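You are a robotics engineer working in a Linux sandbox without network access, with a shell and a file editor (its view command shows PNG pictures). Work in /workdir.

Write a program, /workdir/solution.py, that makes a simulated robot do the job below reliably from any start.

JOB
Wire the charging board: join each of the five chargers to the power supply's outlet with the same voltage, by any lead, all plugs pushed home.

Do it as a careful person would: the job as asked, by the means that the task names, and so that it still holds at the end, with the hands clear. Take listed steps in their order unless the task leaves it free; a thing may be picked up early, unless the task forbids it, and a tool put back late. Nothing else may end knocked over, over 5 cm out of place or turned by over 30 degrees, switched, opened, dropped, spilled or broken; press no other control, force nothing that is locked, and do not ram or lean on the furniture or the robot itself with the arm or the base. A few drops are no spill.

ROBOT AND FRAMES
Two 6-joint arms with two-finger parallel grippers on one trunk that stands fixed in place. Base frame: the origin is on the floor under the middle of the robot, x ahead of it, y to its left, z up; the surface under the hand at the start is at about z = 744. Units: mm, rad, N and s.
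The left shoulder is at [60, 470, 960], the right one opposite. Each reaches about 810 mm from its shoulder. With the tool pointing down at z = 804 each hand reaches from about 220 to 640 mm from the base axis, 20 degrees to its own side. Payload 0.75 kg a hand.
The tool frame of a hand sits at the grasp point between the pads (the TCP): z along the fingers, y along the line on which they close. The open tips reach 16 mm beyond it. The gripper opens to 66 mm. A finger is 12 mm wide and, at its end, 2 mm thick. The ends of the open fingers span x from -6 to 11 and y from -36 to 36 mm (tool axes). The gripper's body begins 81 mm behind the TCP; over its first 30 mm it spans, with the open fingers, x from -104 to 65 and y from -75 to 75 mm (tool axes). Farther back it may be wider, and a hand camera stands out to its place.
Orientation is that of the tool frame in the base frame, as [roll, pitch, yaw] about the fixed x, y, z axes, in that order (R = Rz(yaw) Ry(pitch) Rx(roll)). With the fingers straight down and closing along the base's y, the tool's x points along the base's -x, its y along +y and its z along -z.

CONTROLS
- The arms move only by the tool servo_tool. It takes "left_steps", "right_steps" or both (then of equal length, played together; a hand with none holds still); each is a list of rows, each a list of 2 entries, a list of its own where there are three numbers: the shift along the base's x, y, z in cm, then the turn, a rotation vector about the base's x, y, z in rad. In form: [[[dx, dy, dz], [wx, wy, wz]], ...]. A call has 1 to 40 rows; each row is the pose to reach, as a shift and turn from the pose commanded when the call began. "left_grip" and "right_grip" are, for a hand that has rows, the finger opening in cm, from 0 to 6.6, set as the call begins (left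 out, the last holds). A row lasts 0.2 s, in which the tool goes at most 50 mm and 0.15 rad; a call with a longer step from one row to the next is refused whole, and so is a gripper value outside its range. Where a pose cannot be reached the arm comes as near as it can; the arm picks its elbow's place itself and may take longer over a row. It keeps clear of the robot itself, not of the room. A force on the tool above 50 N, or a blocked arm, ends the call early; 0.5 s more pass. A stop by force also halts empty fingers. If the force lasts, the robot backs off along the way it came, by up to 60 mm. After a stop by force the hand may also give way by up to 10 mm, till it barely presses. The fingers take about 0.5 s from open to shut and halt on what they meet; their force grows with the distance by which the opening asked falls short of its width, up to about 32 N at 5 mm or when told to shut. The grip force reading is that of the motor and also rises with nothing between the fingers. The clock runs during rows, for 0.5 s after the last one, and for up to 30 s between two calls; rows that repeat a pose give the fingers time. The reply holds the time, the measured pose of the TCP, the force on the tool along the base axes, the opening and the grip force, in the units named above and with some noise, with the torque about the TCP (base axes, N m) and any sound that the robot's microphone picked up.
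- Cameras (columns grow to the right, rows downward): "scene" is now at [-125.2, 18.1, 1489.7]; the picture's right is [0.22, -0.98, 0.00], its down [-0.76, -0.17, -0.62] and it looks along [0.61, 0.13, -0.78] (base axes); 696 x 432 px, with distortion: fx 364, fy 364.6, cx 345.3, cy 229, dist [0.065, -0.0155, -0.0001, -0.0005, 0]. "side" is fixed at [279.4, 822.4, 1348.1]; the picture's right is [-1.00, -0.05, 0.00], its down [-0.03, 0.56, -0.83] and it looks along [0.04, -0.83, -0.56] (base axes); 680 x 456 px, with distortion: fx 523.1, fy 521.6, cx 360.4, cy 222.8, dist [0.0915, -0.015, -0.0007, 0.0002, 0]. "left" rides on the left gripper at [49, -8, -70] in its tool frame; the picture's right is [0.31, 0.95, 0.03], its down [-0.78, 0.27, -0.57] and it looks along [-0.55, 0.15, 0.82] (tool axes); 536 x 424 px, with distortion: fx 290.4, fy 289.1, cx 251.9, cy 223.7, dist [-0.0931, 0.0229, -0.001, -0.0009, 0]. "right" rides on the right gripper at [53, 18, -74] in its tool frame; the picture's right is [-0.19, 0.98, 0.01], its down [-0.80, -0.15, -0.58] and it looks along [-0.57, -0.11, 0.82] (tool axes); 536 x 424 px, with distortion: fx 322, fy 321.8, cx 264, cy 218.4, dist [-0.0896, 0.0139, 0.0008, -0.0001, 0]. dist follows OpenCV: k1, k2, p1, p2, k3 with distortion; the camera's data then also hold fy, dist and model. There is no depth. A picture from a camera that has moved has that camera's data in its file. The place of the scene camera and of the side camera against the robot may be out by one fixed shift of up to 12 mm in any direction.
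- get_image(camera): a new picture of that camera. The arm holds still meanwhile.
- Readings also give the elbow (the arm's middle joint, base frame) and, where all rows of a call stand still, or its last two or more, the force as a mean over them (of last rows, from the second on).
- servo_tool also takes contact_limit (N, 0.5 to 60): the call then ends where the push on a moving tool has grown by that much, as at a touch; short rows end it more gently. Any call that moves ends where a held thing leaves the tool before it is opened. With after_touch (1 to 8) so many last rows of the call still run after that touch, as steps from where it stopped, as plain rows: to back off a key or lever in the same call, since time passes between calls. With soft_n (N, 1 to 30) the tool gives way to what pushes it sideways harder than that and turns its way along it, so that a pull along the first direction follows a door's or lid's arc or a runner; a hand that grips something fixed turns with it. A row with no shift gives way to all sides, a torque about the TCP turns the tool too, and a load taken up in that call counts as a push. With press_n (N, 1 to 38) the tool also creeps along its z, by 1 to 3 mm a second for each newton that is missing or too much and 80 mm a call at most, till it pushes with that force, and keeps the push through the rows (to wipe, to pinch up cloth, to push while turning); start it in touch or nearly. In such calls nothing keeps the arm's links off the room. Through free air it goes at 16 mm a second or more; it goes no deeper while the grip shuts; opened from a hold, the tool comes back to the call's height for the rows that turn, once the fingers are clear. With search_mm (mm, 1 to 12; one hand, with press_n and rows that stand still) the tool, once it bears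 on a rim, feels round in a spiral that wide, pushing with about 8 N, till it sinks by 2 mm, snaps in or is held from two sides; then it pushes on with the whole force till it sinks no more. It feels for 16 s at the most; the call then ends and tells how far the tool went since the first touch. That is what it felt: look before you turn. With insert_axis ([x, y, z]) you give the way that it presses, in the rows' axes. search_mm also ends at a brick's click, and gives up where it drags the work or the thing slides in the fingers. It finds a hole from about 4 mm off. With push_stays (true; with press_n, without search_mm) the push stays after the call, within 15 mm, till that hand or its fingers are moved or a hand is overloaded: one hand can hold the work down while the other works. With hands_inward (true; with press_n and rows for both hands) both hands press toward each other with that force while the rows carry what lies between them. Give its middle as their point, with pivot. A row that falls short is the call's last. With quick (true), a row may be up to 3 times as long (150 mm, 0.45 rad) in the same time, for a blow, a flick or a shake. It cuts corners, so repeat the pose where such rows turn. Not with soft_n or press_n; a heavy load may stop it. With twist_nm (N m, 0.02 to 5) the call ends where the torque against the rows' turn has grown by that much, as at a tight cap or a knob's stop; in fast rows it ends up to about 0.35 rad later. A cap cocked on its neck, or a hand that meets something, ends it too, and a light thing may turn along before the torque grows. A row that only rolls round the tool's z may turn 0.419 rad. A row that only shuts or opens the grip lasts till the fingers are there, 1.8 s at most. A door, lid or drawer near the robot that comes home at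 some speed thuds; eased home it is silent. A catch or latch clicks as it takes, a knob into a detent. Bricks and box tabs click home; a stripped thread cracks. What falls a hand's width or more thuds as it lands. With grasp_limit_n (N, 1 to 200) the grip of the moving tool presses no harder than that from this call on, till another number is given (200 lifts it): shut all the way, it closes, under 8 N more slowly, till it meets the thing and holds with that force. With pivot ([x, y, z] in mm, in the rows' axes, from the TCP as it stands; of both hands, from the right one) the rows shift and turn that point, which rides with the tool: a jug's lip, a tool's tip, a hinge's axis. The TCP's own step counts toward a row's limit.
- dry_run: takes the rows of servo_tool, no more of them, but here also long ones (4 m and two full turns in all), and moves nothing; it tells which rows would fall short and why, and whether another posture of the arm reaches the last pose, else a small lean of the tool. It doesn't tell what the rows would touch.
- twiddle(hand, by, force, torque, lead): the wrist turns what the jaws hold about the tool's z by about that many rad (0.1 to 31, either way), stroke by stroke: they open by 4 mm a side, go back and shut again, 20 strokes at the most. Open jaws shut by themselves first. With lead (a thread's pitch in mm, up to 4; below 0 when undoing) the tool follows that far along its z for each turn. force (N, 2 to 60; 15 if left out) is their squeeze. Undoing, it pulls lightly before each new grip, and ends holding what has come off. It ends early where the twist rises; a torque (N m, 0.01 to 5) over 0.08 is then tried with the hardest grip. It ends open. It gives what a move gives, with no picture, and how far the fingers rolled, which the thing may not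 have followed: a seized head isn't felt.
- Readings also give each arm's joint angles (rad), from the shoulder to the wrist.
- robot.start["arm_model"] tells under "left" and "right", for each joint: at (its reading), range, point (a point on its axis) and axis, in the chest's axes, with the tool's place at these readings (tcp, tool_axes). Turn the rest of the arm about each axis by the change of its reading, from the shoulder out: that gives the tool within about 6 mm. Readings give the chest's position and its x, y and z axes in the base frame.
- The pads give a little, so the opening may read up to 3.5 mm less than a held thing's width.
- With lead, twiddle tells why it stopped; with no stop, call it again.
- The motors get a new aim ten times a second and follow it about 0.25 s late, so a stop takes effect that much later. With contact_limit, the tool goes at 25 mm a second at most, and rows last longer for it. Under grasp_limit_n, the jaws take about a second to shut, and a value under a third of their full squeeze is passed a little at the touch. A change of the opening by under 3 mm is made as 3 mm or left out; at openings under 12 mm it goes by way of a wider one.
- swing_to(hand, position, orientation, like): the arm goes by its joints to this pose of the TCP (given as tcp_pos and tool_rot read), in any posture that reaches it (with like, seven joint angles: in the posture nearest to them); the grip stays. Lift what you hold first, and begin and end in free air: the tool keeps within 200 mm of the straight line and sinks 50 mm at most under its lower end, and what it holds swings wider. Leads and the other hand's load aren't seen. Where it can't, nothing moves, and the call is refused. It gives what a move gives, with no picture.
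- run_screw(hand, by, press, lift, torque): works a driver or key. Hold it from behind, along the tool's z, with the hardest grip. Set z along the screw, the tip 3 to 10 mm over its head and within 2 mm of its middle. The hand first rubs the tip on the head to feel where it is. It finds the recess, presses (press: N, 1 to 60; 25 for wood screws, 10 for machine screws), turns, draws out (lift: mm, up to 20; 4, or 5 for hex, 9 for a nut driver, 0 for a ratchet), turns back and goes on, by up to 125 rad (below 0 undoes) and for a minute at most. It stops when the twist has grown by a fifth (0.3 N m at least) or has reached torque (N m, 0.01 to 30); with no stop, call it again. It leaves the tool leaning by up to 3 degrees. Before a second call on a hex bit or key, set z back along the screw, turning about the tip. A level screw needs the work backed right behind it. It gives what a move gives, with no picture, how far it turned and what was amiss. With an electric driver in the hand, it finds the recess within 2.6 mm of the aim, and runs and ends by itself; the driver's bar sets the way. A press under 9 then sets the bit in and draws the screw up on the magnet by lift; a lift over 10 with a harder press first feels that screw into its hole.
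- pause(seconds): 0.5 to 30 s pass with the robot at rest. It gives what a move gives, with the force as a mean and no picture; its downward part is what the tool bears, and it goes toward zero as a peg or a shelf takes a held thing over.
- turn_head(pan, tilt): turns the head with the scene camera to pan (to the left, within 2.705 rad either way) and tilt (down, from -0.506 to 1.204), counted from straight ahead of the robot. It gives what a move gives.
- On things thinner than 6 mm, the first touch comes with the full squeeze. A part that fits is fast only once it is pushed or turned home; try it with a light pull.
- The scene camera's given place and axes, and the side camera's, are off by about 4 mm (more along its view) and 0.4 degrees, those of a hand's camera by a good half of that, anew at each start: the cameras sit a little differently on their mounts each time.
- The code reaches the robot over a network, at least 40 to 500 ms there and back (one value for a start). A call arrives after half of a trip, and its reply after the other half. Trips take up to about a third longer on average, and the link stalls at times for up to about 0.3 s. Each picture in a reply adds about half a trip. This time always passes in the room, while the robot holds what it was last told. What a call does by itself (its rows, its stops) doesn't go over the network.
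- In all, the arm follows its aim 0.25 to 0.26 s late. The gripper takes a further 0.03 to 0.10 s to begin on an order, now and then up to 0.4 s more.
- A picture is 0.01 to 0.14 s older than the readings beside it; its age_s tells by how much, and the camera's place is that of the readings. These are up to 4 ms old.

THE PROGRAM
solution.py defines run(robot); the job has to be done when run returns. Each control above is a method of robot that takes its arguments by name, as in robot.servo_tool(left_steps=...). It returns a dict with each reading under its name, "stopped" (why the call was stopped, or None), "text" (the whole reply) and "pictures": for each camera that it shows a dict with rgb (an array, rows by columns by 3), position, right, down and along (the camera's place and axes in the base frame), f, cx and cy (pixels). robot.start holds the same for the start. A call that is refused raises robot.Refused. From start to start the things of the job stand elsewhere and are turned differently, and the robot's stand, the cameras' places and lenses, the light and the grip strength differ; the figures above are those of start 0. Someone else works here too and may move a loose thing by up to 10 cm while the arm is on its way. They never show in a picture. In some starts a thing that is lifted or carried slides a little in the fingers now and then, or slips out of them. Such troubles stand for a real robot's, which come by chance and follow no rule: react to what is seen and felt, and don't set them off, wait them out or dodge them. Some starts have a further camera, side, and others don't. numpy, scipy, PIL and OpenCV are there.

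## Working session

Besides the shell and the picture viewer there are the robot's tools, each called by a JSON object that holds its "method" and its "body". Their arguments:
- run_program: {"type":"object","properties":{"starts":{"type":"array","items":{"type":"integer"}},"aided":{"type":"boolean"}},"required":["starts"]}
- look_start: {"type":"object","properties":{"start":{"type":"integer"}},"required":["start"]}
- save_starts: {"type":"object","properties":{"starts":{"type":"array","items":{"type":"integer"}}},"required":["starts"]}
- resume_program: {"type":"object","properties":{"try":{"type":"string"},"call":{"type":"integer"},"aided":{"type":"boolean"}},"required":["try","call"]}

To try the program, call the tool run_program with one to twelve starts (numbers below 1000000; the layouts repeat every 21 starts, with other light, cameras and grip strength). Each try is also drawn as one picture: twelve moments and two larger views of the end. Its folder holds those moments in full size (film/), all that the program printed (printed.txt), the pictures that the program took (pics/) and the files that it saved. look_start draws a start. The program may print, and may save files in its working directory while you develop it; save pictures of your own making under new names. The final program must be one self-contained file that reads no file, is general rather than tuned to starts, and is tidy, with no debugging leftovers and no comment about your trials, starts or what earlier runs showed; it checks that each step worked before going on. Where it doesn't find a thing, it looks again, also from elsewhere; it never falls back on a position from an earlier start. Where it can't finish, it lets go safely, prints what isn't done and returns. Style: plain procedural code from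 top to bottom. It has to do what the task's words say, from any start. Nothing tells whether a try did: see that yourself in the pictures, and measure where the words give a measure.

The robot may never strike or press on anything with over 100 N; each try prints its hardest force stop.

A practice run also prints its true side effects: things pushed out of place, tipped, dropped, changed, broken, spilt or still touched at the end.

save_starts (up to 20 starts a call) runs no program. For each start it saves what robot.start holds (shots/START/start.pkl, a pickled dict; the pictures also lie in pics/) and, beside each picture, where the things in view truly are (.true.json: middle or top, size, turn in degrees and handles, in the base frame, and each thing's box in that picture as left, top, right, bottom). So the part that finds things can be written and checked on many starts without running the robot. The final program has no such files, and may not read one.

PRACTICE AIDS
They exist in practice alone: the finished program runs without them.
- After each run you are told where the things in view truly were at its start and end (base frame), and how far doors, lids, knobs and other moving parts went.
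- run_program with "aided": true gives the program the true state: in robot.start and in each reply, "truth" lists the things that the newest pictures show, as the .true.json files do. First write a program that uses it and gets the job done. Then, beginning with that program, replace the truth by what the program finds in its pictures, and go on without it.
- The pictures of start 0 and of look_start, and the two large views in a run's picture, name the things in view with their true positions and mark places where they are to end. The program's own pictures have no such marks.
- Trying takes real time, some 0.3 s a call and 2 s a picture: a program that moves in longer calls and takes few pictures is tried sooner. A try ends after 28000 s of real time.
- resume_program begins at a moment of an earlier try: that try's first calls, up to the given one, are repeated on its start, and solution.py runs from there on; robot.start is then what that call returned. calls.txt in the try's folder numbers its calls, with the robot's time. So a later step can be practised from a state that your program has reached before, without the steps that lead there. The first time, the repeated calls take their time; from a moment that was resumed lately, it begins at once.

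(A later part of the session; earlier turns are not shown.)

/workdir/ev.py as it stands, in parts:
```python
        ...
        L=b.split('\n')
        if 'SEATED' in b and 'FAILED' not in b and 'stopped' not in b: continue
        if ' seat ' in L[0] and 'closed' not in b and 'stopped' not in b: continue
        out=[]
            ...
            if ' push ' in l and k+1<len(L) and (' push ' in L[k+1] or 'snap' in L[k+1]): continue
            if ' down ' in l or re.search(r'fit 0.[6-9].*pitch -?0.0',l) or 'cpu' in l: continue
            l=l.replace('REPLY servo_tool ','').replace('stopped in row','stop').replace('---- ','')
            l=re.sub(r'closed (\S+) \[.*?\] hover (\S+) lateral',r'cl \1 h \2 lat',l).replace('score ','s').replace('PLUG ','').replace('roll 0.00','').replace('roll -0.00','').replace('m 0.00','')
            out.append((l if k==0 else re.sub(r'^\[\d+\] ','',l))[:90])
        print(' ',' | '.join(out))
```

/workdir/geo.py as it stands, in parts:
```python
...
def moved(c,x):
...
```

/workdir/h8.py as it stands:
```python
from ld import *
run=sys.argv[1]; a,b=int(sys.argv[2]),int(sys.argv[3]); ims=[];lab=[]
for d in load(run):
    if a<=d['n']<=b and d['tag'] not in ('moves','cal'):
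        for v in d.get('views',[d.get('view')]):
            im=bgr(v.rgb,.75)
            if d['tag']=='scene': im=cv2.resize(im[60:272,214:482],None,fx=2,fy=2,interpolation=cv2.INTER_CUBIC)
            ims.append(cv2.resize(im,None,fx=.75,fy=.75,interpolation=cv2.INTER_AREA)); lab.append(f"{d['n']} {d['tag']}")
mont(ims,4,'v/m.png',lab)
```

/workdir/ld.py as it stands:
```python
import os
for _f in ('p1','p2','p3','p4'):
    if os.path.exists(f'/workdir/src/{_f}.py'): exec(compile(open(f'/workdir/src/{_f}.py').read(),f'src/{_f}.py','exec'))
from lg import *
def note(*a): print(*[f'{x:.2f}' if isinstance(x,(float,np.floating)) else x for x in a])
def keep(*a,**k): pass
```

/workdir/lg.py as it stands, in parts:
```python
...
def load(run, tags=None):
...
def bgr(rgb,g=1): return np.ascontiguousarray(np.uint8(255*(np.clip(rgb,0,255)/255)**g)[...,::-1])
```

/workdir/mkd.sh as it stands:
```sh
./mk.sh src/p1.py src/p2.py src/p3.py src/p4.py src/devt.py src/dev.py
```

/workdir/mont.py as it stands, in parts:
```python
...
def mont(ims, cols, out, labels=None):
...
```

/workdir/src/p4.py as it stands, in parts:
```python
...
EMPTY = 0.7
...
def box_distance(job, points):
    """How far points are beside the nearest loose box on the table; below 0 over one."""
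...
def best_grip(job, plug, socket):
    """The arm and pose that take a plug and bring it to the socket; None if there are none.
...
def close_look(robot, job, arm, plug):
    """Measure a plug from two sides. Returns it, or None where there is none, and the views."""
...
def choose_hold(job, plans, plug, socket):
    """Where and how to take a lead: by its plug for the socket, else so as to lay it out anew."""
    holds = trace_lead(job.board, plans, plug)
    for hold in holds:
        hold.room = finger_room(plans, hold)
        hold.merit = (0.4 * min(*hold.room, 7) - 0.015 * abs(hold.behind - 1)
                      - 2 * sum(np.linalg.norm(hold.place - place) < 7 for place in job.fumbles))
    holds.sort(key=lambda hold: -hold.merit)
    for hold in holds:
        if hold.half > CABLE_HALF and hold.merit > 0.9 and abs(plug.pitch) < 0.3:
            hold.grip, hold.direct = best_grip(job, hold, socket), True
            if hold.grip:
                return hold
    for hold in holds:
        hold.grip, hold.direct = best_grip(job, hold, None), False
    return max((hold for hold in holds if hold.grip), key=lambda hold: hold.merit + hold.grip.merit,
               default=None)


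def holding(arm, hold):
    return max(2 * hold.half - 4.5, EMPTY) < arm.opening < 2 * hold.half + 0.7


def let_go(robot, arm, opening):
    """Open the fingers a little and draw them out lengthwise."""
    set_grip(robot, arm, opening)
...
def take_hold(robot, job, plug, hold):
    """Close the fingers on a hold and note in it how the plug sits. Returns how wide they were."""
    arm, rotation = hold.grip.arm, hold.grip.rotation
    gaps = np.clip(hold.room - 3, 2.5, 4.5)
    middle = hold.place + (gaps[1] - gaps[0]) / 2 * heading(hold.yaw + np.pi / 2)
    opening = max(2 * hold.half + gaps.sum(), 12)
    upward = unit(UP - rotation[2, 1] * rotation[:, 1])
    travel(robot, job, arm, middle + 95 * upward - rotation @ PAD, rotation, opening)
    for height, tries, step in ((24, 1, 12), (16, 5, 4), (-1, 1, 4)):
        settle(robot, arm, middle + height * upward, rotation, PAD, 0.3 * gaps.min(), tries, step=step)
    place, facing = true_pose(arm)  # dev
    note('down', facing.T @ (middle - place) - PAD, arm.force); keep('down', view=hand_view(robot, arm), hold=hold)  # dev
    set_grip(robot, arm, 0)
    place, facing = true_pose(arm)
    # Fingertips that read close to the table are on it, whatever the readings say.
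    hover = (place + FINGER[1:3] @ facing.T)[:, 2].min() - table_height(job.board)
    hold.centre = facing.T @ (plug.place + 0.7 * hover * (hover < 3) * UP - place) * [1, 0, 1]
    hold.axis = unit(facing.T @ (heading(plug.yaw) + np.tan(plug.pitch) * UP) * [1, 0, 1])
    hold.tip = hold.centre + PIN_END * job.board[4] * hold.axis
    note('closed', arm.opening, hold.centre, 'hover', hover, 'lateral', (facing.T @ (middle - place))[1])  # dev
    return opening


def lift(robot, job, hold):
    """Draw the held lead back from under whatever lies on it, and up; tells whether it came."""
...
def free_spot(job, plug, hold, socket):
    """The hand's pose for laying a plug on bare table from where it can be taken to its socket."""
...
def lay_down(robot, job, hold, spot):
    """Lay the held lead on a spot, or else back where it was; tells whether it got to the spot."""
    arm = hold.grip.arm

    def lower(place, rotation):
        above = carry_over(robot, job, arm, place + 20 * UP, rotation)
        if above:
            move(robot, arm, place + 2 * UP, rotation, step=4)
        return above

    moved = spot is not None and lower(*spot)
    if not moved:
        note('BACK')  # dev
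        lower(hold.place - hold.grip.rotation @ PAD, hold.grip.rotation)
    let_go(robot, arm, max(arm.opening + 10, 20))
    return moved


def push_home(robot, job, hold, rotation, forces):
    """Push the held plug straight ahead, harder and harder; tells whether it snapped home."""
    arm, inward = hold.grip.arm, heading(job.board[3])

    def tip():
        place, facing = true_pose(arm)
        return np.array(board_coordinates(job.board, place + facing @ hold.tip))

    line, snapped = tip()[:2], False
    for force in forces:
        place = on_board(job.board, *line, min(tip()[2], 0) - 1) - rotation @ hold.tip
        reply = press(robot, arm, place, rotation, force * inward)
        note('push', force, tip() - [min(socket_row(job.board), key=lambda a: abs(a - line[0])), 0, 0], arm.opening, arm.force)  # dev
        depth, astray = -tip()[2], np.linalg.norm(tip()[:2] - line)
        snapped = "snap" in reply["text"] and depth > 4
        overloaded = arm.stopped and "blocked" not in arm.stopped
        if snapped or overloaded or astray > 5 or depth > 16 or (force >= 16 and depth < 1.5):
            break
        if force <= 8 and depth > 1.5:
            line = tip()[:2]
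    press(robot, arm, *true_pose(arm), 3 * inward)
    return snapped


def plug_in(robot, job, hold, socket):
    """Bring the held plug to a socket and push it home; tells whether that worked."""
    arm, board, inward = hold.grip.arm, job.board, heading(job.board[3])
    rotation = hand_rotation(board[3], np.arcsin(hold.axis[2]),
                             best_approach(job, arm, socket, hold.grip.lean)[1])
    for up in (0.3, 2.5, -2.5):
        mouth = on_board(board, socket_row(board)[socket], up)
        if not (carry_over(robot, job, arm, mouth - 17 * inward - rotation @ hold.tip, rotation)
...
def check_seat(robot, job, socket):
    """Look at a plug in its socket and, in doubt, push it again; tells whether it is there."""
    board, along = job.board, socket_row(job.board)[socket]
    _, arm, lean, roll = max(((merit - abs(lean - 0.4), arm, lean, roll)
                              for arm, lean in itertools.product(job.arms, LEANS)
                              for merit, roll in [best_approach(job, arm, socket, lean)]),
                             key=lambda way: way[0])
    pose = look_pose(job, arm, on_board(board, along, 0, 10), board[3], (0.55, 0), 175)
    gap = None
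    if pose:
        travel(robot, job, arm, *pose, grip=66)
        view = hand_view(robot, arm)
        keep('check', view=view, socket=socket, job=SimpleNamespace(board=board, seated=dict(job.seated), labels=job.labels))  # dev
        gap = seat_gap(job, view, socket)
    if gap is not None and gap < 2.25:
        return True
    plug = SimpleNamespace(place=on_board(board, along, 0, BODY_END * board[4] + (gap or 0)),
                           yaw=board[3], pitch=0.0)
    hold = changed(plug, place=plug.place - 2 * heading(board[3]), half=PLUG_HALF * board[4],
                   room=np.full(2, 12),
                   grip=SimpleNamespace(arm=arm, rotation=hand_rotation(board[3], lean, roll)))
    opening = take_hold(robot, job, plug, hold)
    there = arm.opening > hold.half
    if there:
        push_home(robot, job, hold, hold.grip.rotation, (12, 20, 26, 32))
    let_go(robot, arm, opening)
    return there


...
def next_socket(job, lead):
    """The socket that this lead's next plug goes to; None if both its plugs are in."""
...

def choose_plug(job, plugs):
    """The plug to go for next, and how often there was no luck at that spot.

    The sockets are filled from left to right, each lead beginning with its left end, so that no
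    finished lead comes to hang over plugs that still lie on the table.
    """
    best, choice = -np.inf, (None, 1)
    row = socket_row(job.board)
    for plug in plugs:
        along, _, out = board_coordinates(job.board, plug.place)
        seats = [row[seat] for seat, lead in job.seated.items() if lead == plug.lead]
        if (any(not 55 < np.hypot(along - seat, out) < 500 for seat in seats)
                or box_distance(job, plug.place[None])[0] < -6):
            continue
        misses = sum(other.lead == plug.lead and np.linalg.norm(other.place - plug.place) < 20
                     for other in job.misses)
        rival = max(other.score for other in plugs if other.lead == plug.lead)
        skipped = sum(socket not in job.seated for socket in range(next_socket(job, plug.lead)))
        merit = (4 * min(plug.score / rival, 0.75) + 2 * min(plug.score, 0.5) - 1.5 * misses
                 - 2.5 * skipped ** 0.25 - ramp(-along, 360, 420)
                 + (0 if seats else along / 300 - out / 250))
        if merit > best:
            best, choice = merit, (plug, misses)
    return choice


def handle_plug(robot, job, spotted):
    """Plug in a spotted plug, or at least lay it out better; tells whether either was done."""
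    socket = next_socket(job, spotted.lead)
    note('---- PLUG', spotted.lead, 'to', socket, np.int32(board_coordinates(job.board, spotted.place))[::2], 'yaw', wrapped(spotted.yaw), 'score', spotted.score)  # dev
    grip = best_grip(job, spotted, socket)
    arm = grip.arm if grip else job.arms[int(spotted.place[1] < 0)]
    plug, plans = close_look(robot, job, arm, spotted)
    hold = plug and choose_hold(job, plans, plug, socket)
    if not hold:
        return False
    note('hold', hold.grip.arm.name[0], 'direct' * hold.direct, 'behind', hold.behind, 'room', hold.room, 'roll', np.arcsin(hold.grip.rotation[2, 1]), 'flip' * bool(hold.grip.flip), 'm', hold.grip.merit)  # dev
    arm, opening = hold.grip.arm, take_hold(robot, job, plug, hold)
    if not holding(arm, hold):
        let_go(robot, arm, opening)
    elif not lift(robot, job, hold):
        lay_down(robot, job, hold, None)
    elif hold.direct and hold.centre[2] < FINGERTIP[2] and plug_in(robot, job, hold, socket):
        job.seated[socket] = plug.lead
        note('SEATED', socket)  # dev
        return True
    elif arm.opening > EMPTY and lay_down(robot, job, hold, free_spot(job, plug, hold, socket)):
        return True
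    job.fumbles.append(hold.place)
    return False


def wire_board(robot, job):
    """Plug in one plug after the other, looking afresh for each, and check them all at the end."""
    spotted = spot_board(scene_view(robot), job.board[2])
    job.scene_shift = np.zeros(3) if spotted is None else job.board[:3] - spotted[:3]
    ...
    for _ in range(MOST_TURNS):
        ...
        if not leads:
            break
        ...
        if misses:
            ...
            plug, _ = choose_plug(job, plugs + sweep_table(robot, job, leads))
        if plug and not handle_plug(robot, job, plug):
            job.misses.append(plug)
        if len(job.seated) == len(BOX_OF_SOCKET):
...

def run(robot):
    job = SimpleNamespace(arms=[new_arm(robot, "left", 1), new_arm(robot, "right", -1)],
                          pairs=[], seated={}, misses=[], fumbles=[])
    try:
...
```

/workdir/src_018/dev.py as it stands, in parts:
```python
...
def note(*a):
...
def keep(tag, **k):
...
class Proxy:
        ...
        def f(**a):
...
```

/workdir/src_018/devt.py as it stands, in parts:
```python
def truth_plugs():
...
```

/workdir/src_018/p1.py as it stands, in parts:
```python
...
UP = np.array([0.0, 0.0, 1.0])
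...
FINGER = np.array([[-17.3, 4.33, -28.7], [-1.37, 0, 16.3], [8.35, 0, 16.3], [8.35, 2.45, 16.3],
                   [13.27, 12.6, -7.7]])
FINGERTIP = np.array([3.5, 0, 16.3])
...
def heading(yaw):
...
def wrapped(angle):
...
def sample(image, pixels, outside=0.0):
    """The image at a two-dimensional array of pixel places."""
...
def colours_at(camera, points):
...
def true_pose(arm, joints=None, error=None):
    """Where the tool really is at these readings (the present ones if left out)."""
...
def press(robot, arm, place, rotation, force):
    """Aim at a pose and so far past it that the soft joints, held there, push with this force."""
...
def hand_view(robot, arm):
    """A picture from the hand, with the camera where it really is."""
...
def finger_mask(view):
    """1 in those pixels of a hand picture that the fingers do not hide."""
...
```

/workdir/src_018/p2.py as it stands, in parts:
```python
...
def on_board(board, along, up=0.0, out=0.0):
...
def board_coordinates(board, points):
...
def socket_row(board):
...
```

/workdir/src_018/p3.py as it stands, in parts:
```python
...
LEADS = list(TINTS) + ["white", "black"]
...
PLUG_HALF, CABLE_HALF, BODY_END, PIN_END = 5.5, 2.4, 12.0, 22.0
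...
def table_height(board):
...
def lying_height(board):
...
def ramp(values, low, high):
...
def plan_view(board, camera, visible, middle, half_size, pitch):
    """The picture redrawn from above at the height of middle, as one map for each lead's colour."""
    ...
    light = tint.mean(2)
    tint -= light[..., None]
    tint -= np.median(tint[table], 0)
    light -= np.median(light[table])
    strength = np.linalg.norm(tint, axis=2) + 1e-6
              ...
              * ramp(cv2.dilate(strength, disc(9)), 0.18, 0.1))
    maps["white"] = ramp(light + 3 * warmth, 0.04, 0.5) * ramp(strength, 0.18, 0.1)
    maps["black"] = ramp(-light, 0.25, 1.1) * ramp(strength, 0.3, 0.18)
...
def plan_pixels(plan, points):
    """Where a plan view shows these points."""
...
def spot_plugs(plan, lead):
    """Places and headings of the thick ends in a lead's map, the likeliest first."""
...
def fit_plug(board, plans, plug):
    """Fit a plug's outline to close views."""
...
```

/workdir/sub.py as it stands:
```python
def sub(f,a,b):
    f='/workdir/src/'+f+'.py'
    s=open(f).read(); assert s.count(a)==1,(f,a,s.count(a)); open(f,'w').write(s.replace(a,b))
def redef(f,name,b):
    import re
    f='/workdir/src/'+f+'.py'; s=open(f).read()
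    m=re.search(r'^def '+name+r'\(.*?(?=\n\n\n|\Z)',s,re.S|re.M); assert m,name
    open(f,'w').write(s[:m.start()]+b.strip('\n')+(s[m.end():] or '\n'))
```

View /workdir/v/m.png

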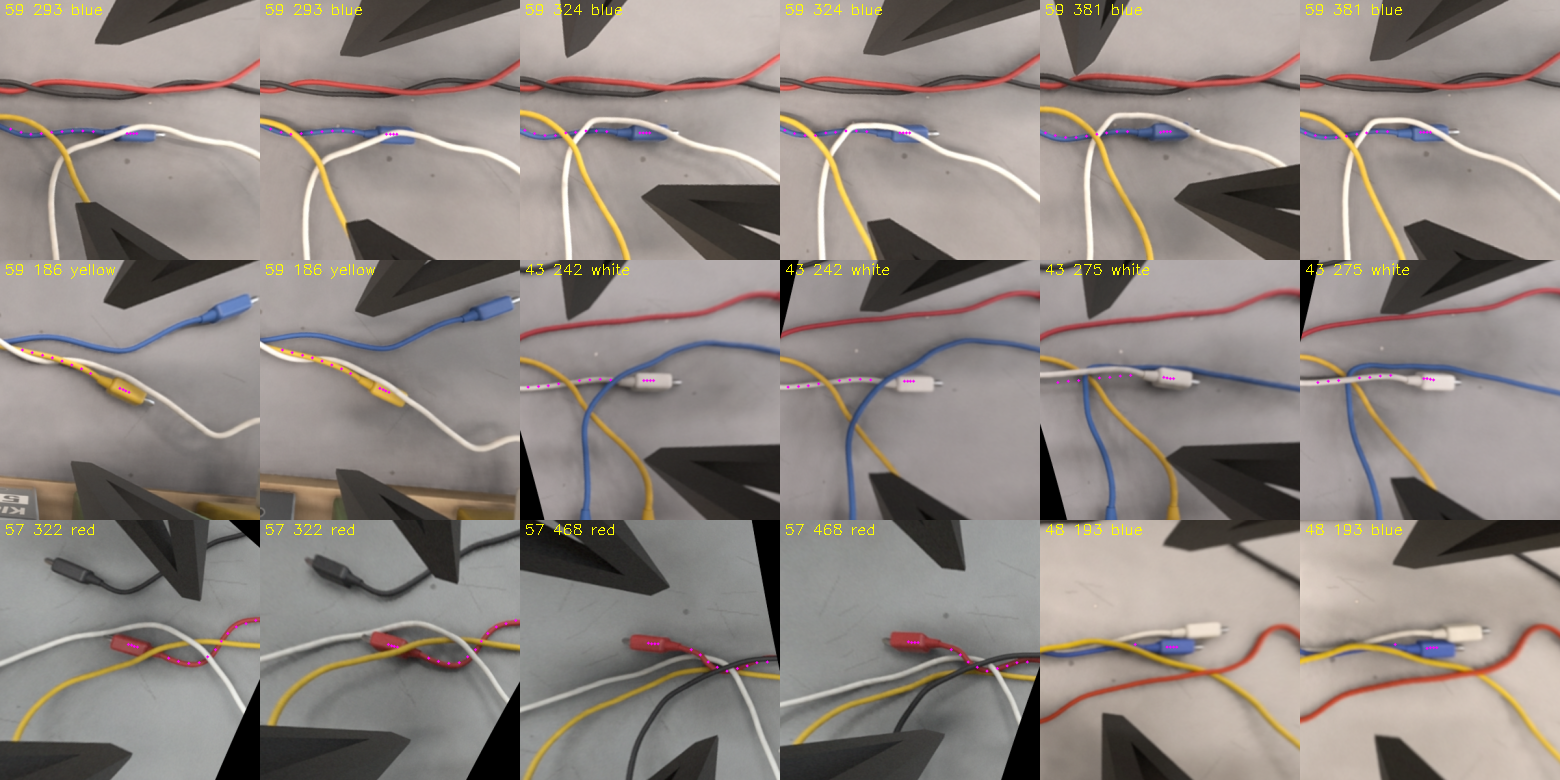

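```bash
cd /workdir && sed -i 's/01\[569\]/01[69]/' j8.py && python3 j8.py
```

```text
016_start5 600 [-1.5  -2.58  1.78  0.    0.05  0.    2.51  6.    1.    1.   -0.34  1.46 -0.14]
019_start69 216 [-2.34 -3.77  3.    0.    0.   -0.04  2.04  4.   -1.    1.   -0.03  0.98  0.  ]
019_start70 260 [-1.06 -2.28  2.21  0.   -0.05 -0.01  1.99  4.    1.    1.   -0.06  3.04 -0.15]
019_start70 296 [-0.71  1.8   1.79 -0.    0.05 -0.   -0.73  5.    1.    1.    0.94  2.04 -0.3 ]
019_start72 143 [ 0.36  3.49  4.47 -0.3   0.05  0.    0.74  2.   -1.    1.    0.85  1.97  0.01]
019_start72 387 [ 0.33  2.06  3.76 -0.3   0.    0.01 -0.24  8.   -1.    1.    0.24  1.97 -0.15]
019_start78 76 [ 0.21  3.93  3.58 -0.3   0.05 -0.01  1.14  0.    1.    1.    1.26  1.36 -0.  ]
019_start80 75 [ 1.45  1.58  2.31  0.    0.05 -0.02  0.83  0.    1.    1.   -0.53  3.3  -0.  ]
143 [-0.11  0.12] [1.16 2.  ]
```

View /workdir/v/m.png

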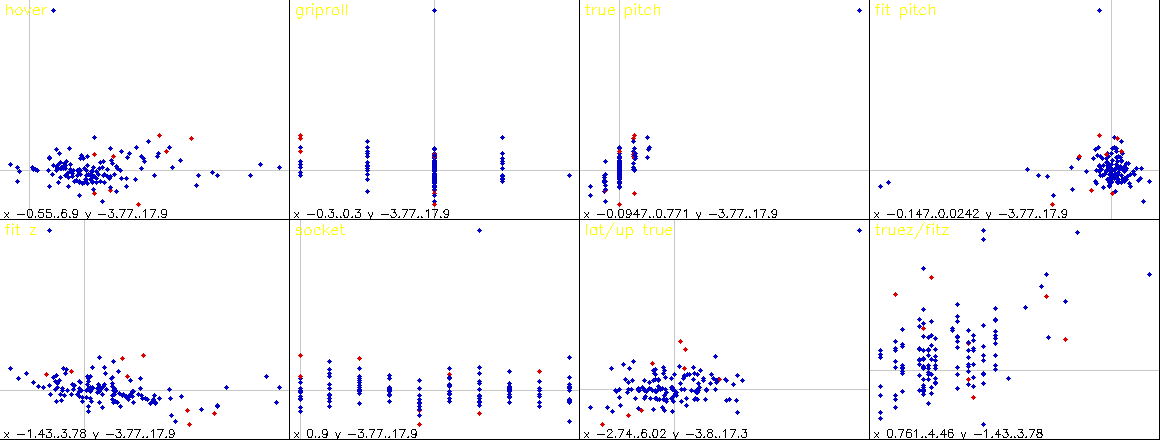

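```bash
cd /workdir && python3 - <<'E'
import numpy as np
np.set_printoptions(precision=2,suppress=True)
A=np.load('A.npy'); A=A[abs(A[:,1])<8]; e,h,r,fz,fp=A[:,1],A[:,2],abs(A[:,3]),A[:,6],A[:,5]
raw=e+0.7*h*(h<3); print(e.std(),raw.std(),raw.mean())
for name,X in dict(a=[h*0+1,r,fz],b=[h*0+1,r,fz,h],c=[h*0+1,r,np.clip(fz,-2,2.3),np.minimum(h,3)],d=[h*0+1,r,np.clip(fz,-2,2.3)],e=[h*0+1,r,fz,fp,h]).items():
    X=np.array(X).T; c=np.linalg.lstsq(X,raw,rcond=None)[0]; res=raw-X@c; print(name,c,res.std(),np.sort(res)[[0,1,-2,-1]])
print(np.c_[raw,h,r,fz,fp,A[:,11]][(fz>2)|(h>4)])
E
```

```text
1.3432689160777238 1.35409000044081 0.857414726747141
a [ 0.97  3.89 -0.61] 1.1861918846676471 [-3.5  -2.74  3.27  3.55]
b [ 0.74  2.1  -0.7   0.19] 1.1766319970903012 [-3.65 -2.75  3.25  3.73]
c [ 0.25  0.42 -0.95  0.6 ] 1.1076474537935173 [-3.88 -2.4   2.89  3.82]
d [ 1.    3.79 -0.73] 1.169832329212471 [-3.29 -2.84  3.3   3.56]
e [ 0.71  1.9  -0.79 -6.96  0.22] 1.170128804691731 [-3.81 -2.81  3.18  3.77]
[[ 0.34  6.9   0.3   3.78 -0.03  2.17]
 [ 1.52  3.53  0.    3.51 -0.01  2.17]
 [-0.57  4.65  0.    0.89  0.    1.43]
 [ 1.12  4.16  0.    0.89  0.01  1.82]
 [-1.48  0.54  0.    2.57 -0.15  4.46]
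 [-1.33  1.78  0.    2.51  0.    1.46]
 [-0.31  1.51  0.    3.71 -0.14  3.46]
 [-0.56  5.18  0.3   1.1   0.    1.06]
 [ 0.68  6.35  0.3   0.4  -0.    2.35]
 [-0.23  5.05  0.3   0.25  0.    0.98]
 [-3.77  3.    0.    2.04 -0.04  0.98]
 [-1.68  4.6   0.    2.58 -0.    3.04]
 [ 3.49  4.47  0.3   0.74  0.    1.97]
 [-0.97  1.75  0.    2.27 -0.02  2.97]
 [ 0.32  3.94  0.    2.75 -0.    1.36]
 [-0.62  6.09  0.3   0.55  0.    0.76]]
```

```bash
cd /workdir && cat > j9.py <<'E'
from ld import *
ims=[];lab=[]
for a in sys.argv[1:]:
  run,ns=a.split(':'); ns=list(map(int,ns.split(',')))
  L=load('runs/'+run,['look','scene'])
  for n in ns:
    d=[d for d in L if d['n']>=n and d['tag']=='look'][0]; s=[s for s in L if s['n']<d['n'] and s['tag']=='scene'][-1]
    b=d['board'];f=d['fit'];plans=[plan_view(b,v,finger_mask(v),d['plug'].place,(100,)*2,0.5) for v in d['views']]
    c=s['view']; P=plan_view(b,c,np.ones(c.rgb.shape[:2]),on_board(b,-40,lying_height(b)-b[2],140),(210,460),2.0)
    for p,v in zip([P]+plans,[c]+d['views']):
        pts=plans[0].points[70:-70,70:-70]
        ims+=[bgr(colours_at(v,pts)),np.uint8(255*sample(p.maps[f.lead],plan_pixels(p,pts)))]; lab+=[f"{run[9:]} {d['n']} {f.score:.2f}",'']
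mont(ims,6,'v/m.png',lab)
E
python3 j9.py 019_start78:412,441 019_start69:609 018_start48:437
```

```text
(no output)
```

View /workdir/v/m.png

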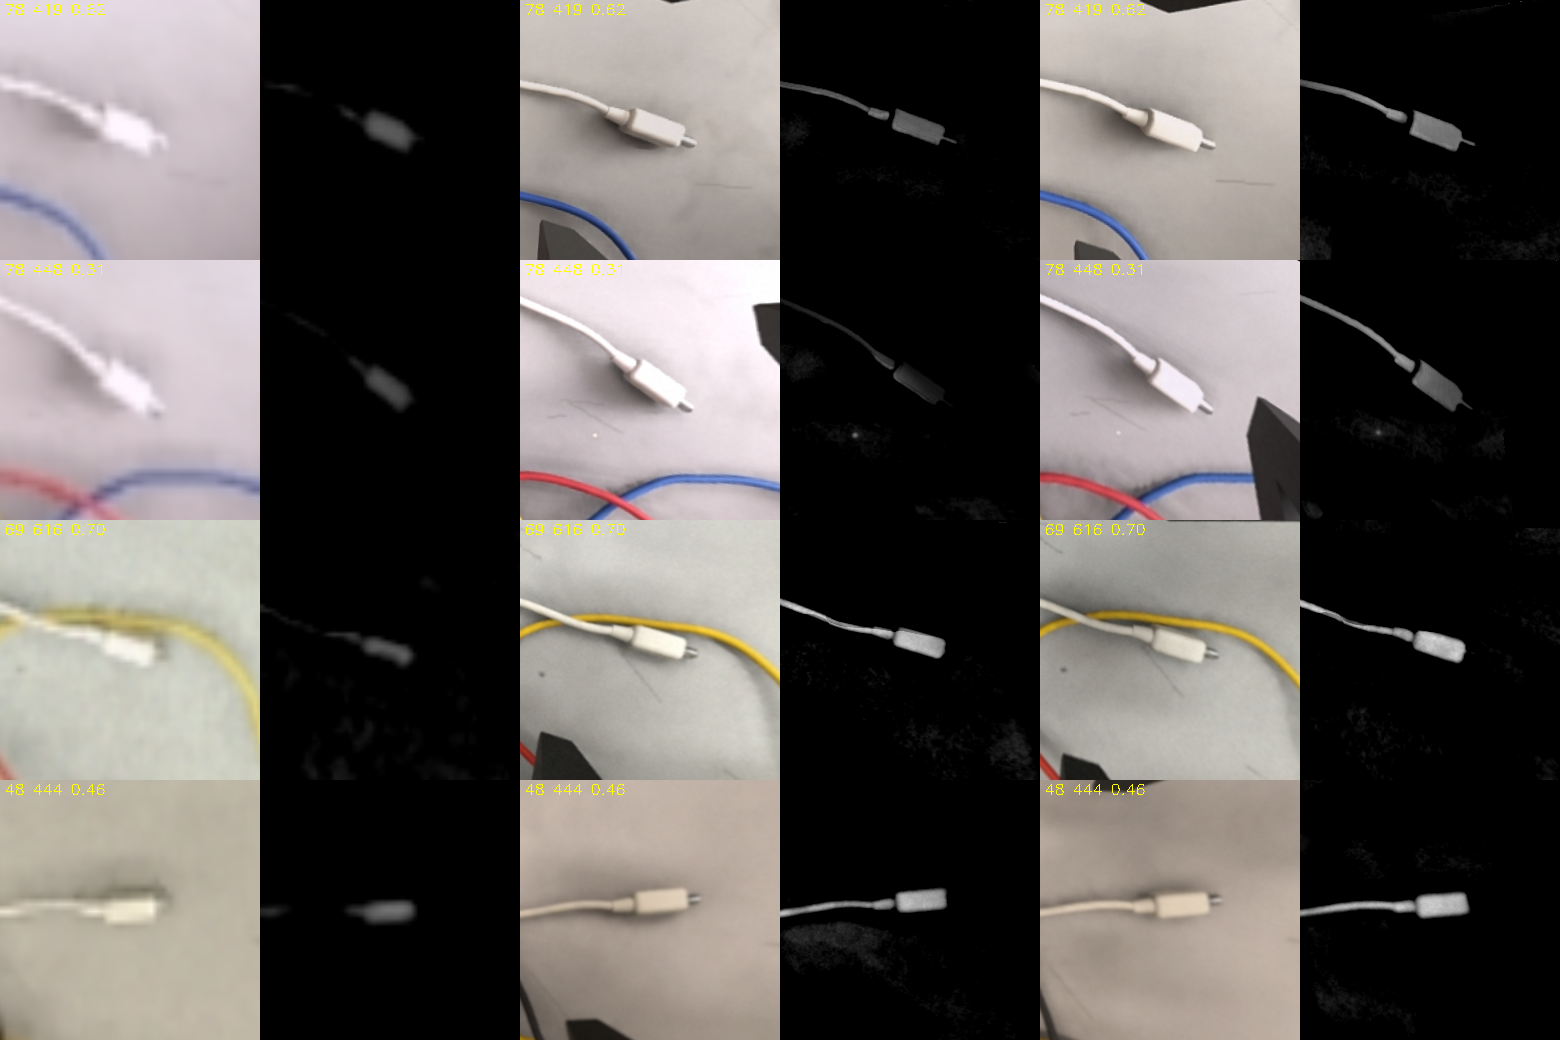

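```bash
cd /workdir && cat > k2.py <<'E'
from ld import *
from multiprocessing import Pool
cv2.setNumThreads(1)
def one(run):
    S=[];F=[]
    for d in load(run,['scene','look']):
        b=d['board']; T=truth_plugs(d['truth'])
        if d['tag']=='scene':
            c=d['view']; P=plan_view(b,c,np.ones(c.rgb.shape[:2]),on_board(b,-40,lying_height(b)-b[2],140),(210,460),2.0)
            free=[(m,a) for m,a in T.get('white',[]) if m[2]<b[2]-12]
            if free:
                C=spot_plugs(P,'white'); hit=[[np.linalg.norm((p.place-m)[:2])<18 for m,a in free] for p in C]
                false=max([p.score for p,h in zip(C,hit) if not any(h)],default=0)
                for k in range(len(free)): S.append((max([p.score for p,h in zip(C,hit) if h[k]],default=0),false))
        elif d['plug'].lead=='white':
            plug=d['plug']; plans=[p for p in (plan_view(b,v,finger_mask(v),plug.place,(100,)*2,0.5) for v in d['views']) if p]
            near=[next((o for o in spot_plugs(p,plug.lead) if np.linalg.norm(o.place-plug.place)<45),plug) for p in plans]
            f=max((fit_plug(b,plans,o) for o in near),key=lambda f:f.score)
            F.append((f.score,min([np.linalg.norm((m-f.place)[:2]) for m,a in T.get('white',[])],default=99)))
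    return S,F
if __name__=='__main__':
    R=Pool(4).map(one,sorted(glob.glob('runs/01[69]_*')))
    S=np.array(sum((r[0] for r in R),[])); F=np.array(sum((r[1] for r in R),[]))
    print('scene n',len(S),'true pct',np.percentile(S[:,0],[0,2,10,50]),'false pct',np.percentile(S[:,1],[50,90,100]),'beaten',(S[:,1]>S[:,0]).sum(),'close',(S[:,1]>.75*S[:,0]).sum())
    print('fit true',np.sort(F[F[:,1]<8,0])[:8],'false',np.sort(F[F[:,1]>=8,0])[::-1][:8])
E
nproc; python3 k2.py; python3 - <<'E'
from sub import *
sub('p3','''    tint -= light[..., None]
''','''    tint -= light[..., None]
    headroom = np.log(261) - light
''')
sub('p3','''    maps["white"] = ramp(light + 3 * warmth, 0.04, 0.5) * ramp(strength, 0.18, 0.1)''','''    whitest = np.clip(light + headroom, 0.15, 0.5)
    maps["white"] = ramp(light + 3 * warmth, 0.04, whitest) * ramp(strength, 0.18, 0.1)''')
E
python3 k2.py
```

```text
2
scene n 236 true pct [0.2  0.23 0.25 0.66] false pct [0.44 0.65 0.67] beaten 61 close 68
fit true [0.14 0.51 0.59 0.6  0.61 0.62 0.62 0.64] false [0.69 0.64 0.62 0.31 0.25 0.17 0.12 0.09]
scene n 236 true pct [0.38 0.42 0.51 0.83] false pct [0.51 0.8  0.9 ] beaten 47 close 60
fit true [0.14 0.51 0.6  0.6  0.61 0.62 0.63 0.64] false [0.7  0.64 0.64 0.61 0.25 0.17 0.12 0.09]
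```

```bash
cd /workdir && python3 - <<'E'
from sub import *
redef('p4','holding','''
def holding(arm, hold):
    """Whether the opening fits the hold; with no cable beside it, a plug may be held edgewise."""
    widest = 2.8 * hold.half if hold.half > CABLE_HALF and hold.room.min() > 5 else 2 * hold.half
    return max(2 * hold.half - 4.5, EMPTY) < arm.opening < widest + 0.7
''')
sub('p4','''    # Fingertips that read close to the table are on it, whatever the readings say.
    hover = (place + FINGER[1:3] @ facing.T)[:, 2].min() - table_height(job.board)
    hold.centre = facing.T @ (plug.place + 0.7 * hover * (hover < 3) * UP - place) * [1, 0, 1]''',
'''    # Fingertips and a plug that seem close to the table are most likely on it.
    hover = (place + FINGER[1:3] @ facing.T)[:, 2].min() - table_height(job.board)
    higher = 0.25 + 0.6 * min(hover, 3) - np.clip(plug.place[2] - lying_height(job.board), -2, 2)
    hold.centre = facing.T @ (plug.place + higher * UP - place) * [1, 0, 1]''')
redef('p4','push_home','''
def push_home(robot, job, hold, rotation, forces):
    """Push the held plug straight ahead, harder and harder; tells whether it snapped home."""
    arm, inward = hold.grip.arm, heading(job.board[3])

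    def tip():
        place, facing = true_pose(arm)
        return np.array(board_coordinates(job.board, place + facing @ hold.tip))

    def push(line, force):
        place = on_board(job.board, *line, min(tip()[2], 0) - 1) - rotation @ hold.tip
        return press(robot, arm, place, rotation, force * inward)

    line, snapped = tip()[:2], False
    for force in forces:
        reply = push(line, force)
        note('push', force, tip() - [min(socket_row(job.board), key=lambda a: abs(a - line[0])), 0, 0], arm.opening, arm.force)  # dev
        depth, astray = -tip()[2], np.linalg.norm(tip()[:2] - line)
        snapped = "snap" in reply["text"] and depth > 4
        overloaded = arm.stopped and "blocked" not in arm.stopped
        if snapped or overloaded or astray > 5 or depth > 16 or (force >= 16 and depth < 1.5):
            break
        if force <= 8 and depth > 1.5:
            line = tip()[:2]
    if snapped:
        # The snap comes just short of the end of the plug's way.
        push(line, np.clip(force + 6, 24, 36))
        note('more', -tip()[2] - depth)  # dev
    press(robot, arm, *true_pose(arm), 3 * inward)
    return snapped
''')
sub('p4','''    if gap is not None and gap < 2.25:
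        return True''','''    if gap is not None and gap < 2.25 and socket not in job.tugged:
        return True
    job.tugged.discard(socket)''')
sub('p4','''        note('BACK')  # dev
''','''        note('BACK')  # dev
        job.tugged |= set(job.seated)
''')
redef('p4','handle_plug','''
def move_plug(robot, job, plug, hold, socket):
    """Take a lead by a hold and plug it in, or else lay it out better; tells whether it moved."""
    arm, opening = hold.grip.arm, take_hold(robot, job, plug, hold)
    if not holding(arm, hold):
        let_go(robot, arm, opening)
        return False
    if not lift(robot, job, hold):
        return lay_down(robot, job, hold, None)
    keep('held', view=hand_view(robot, arm), hold=hold) if not hold.direct else 0  # dev
    if hold.direct and hold.centre[2] < FINGERTIP[2] and plug_in(robot, job, hold, socket):
        job.seated[socket] = plug.lead
        note('SEATED', socket)  # dev
        return True
    return arm.opening < EMPTY or lay_down(robot, job, hold, free_spot(job, plug, hold, socket))


def handle_plug(robot, job, spotted):
    """Look closely at a spotted plug and go for it; note it where that comes to nothing."""
    socket = next_socket(job, spotted.lead)
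    note('---- PLUG', spotted.lead, 'to', socket, np.int32(board_coordinates(job.board, spotted.place))[::2], 'yaw', wrapped(spotted.yaw), 'score', spotted.score)  # dev
    grip = best_grip(job, spotted, socket)
    arm = grip.arm if grip else job.arms[int(spotted.place[1] < 0)]
    plug, plans = close_look(robot, job, arm, spotted)
    hold = plug and choose_hold(job, plans, plug, socket)
    if hold: note('hold', hold.grip.arm.name[0], 'direct' * hold.direct, 'behind', hold.behind, 'room', hold.room, 'roll', np.arcsin(hold.grip.rotation[2, 1]), 'flip' * bool(hold.grip.flip), 'm', hold.grip.merit)  # dev
    if not hold:
        job.misses.append(spotted)
    elif move_plug(robot, job, plug, hold, socket):
        job.fumbles[plug.lead].clear()
    else:
        job.fumbles[plug.lead].append(hold.place)
''')
sub('p4','''        hold.merit = (0.4 * min(*hold.room, 7) - 0.015 * abs(hold.behind - 1)
                      - 2 * sum(np.linalg.norm(hold.place - place) < 7 for place in job.fumbles))''',
'''        fumbles = sum(np.linalg.norm(hold.place - place) < 7 for place in job.fumbles[plug.lead])
        hold.merit = 0.4 * min(*hold.room, 7) - 0.015 * abs(hold.behind - 1) - 2 * fumbles''')
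sub('p4','''                 - 2.5 * skipped ** 0.25 - ramp(-along, 360, 420)
                 + (0 if seats else along / 300 - out / 250))''','''                 - 0.7 * len(job.fumbles[plug.lead]) - 2.5 * skipped ** 0.25
                 - ramp(-along, 360, 420) + (0 if seats else along / 300 - out / 250))''')
sub('p4','''                          pairs=[], seated={}, misses=[], fumbles=[])''','''                          pairs=[], seated={}, tugged=set(), misses=[],
                          fumbles={lead: [] for lead in LEADS})''')
E
python3 - <<'E'
s=open('/workdir/ev.py').read()
s=s.replace("""''.join(f' {int(x)}' for x in re.findall(r'push (\\d+) [^\\n]*\\n[^\\n]*SEATED',txt))""","""''.join(f' {x}+{float(y):.1f}' for x,y in re.findall(r'push (\\d+) [^\\n]*\\n(?:[^\\n]*REPLY[^\\n]*\\n)?[^\\n]*more (\\S+)',txt))""")
s=s.replace("if ' down ' in l or","if ' down ' in l or ' more ' in l or 'heard: snap' in l or")
s=s.replace("            out.append((l if","            l=re.sub(r'((?:front|push \\d+) \\[.*?\\]) \\S+ \\[.*',r'\\1',l)\n            out.append((l if")
s=s.replace("'stopped' not in b: continue\n        if ' seat '","'stopped' not in b and not re.search(r'closed 1[2-6]',b): continue\n        if ' seat '")
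open('/workdir/ev.py','w').write(s)
E
python3 h8.py runs/019_start69 334 395
```

```text
(no output)
```

View /workdir/v/m.png

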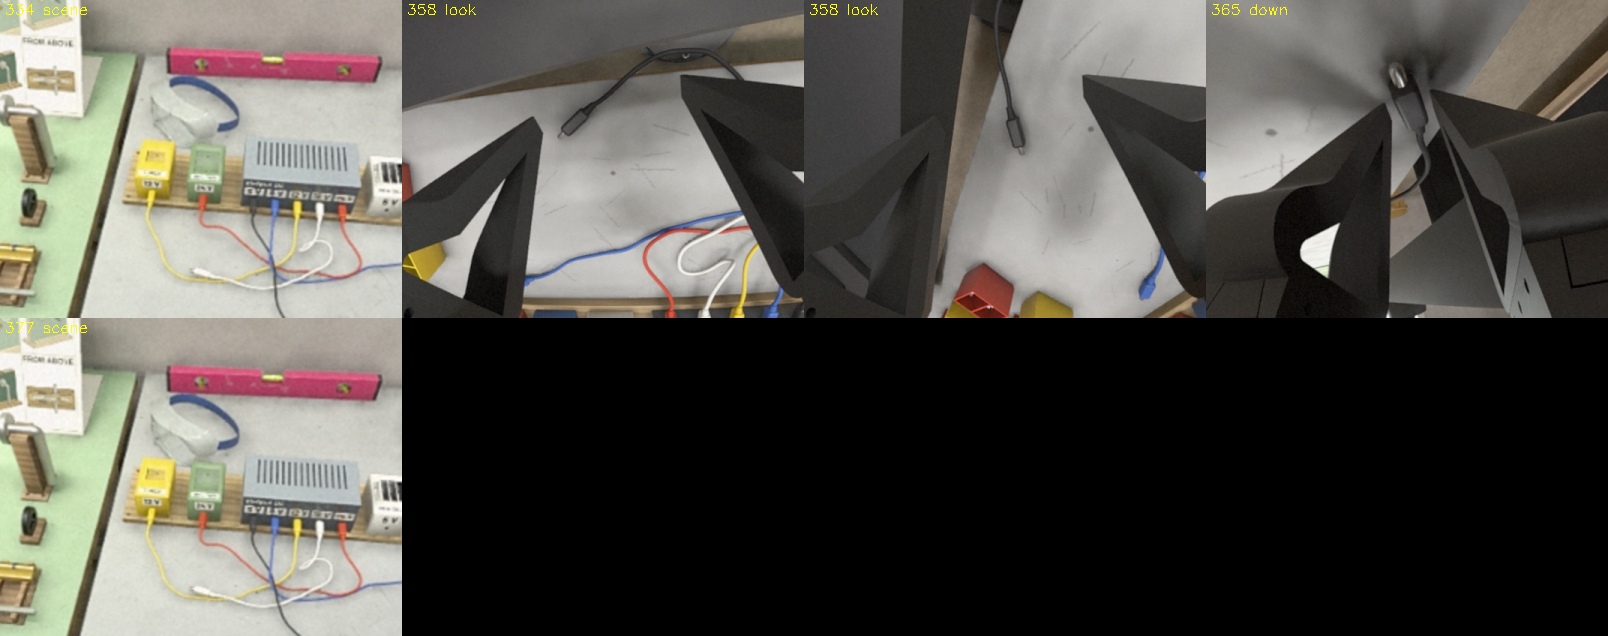

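```bash
cd /workdir && python3 - <<'E'
from sub import *
redef('p4','next_socket','''
def plugging_order(pairs):
    """The sockets in an order that keeps finished leads from hanging over plugs still to be taken.

    The three leads nearest the board have their left ends cleared away first. The other two begin
    at the right, which draws their free ends in from the table's edge.
    """
    lefts, rights = zip(*sorted(sorted(pair) for pair in pairs))
    return [*lefts[2::-1], *rights[:4], lefts[3], rights[4], lefts[4]]


def next_socket(job, lead):
    """The socket that this lead's next plug goes to; None if both its plugs are in."""
    own = [pair for pair in job.pairs if lead in map(job.seated.get, pair)]
    bare = [pair for pair in job.pairs if not any(map(job.seated.get, pair))]
    return min((socket for pair in own or bare for socket in pair if socket not in job.seated),
               key=plugging_order(job.pairs).index, default=None)
''')
redef('p4','choose_plug','''
def choose_plug(job, plugs):
    """The plug to go for next, and how often none was found at that spot."""
    best, choice = -np.inf, (None, 1)
    row = socket_row(job.board)
    waiting = [socket for socket in plugging_order(job.pairs) if socket not in job.seated]
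    for plug in plugs:
        along, _, out = board_coordinates(job.board, plug.place)
        seats = [row[seat] for seat, lead in job.seated.items() if lead == plug.lead]
        if (any(not 55 < np.hypot(along - seat, out) < 500 for seat in seats)
                or box_distance(job, plug.place[None])[0] < -6):
            continue
        misses = sum(other.lead == plug.lead and np.linalg.norm(other.place - plug.place) < 20
                     for other in job.misses)
        rival = max(other.score for other in plugs if other.lead == plug.lead)
        socket = next_socket(job, plug.lead)
        merit = (4 * min(plug.score / rival, 0.75) + 2 * min(plug.score, 0.5) - 1.5 * misses
                 - 0.7 * len(job.fumbles[plug.lead]) - 2.5 * waiting.index(socket) ** 0.25
                 - ramp(-along, 360, 420))
        if not seats:
            merit -= out / 250 + abs(along - row[socket]) / 400 + (along * row[socket] < 0)
        if merit > best:
            best, choice = merit, (plug, misses)
    return choice
''')
sub('p4','''        if plug and not handle_plug(robot, job, plug):
            job.misses.append(plug)''','''        if plug:
            handle_plug(robot, job, plug)''')
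E
./mkd.sh
```

```text
(no output)
```

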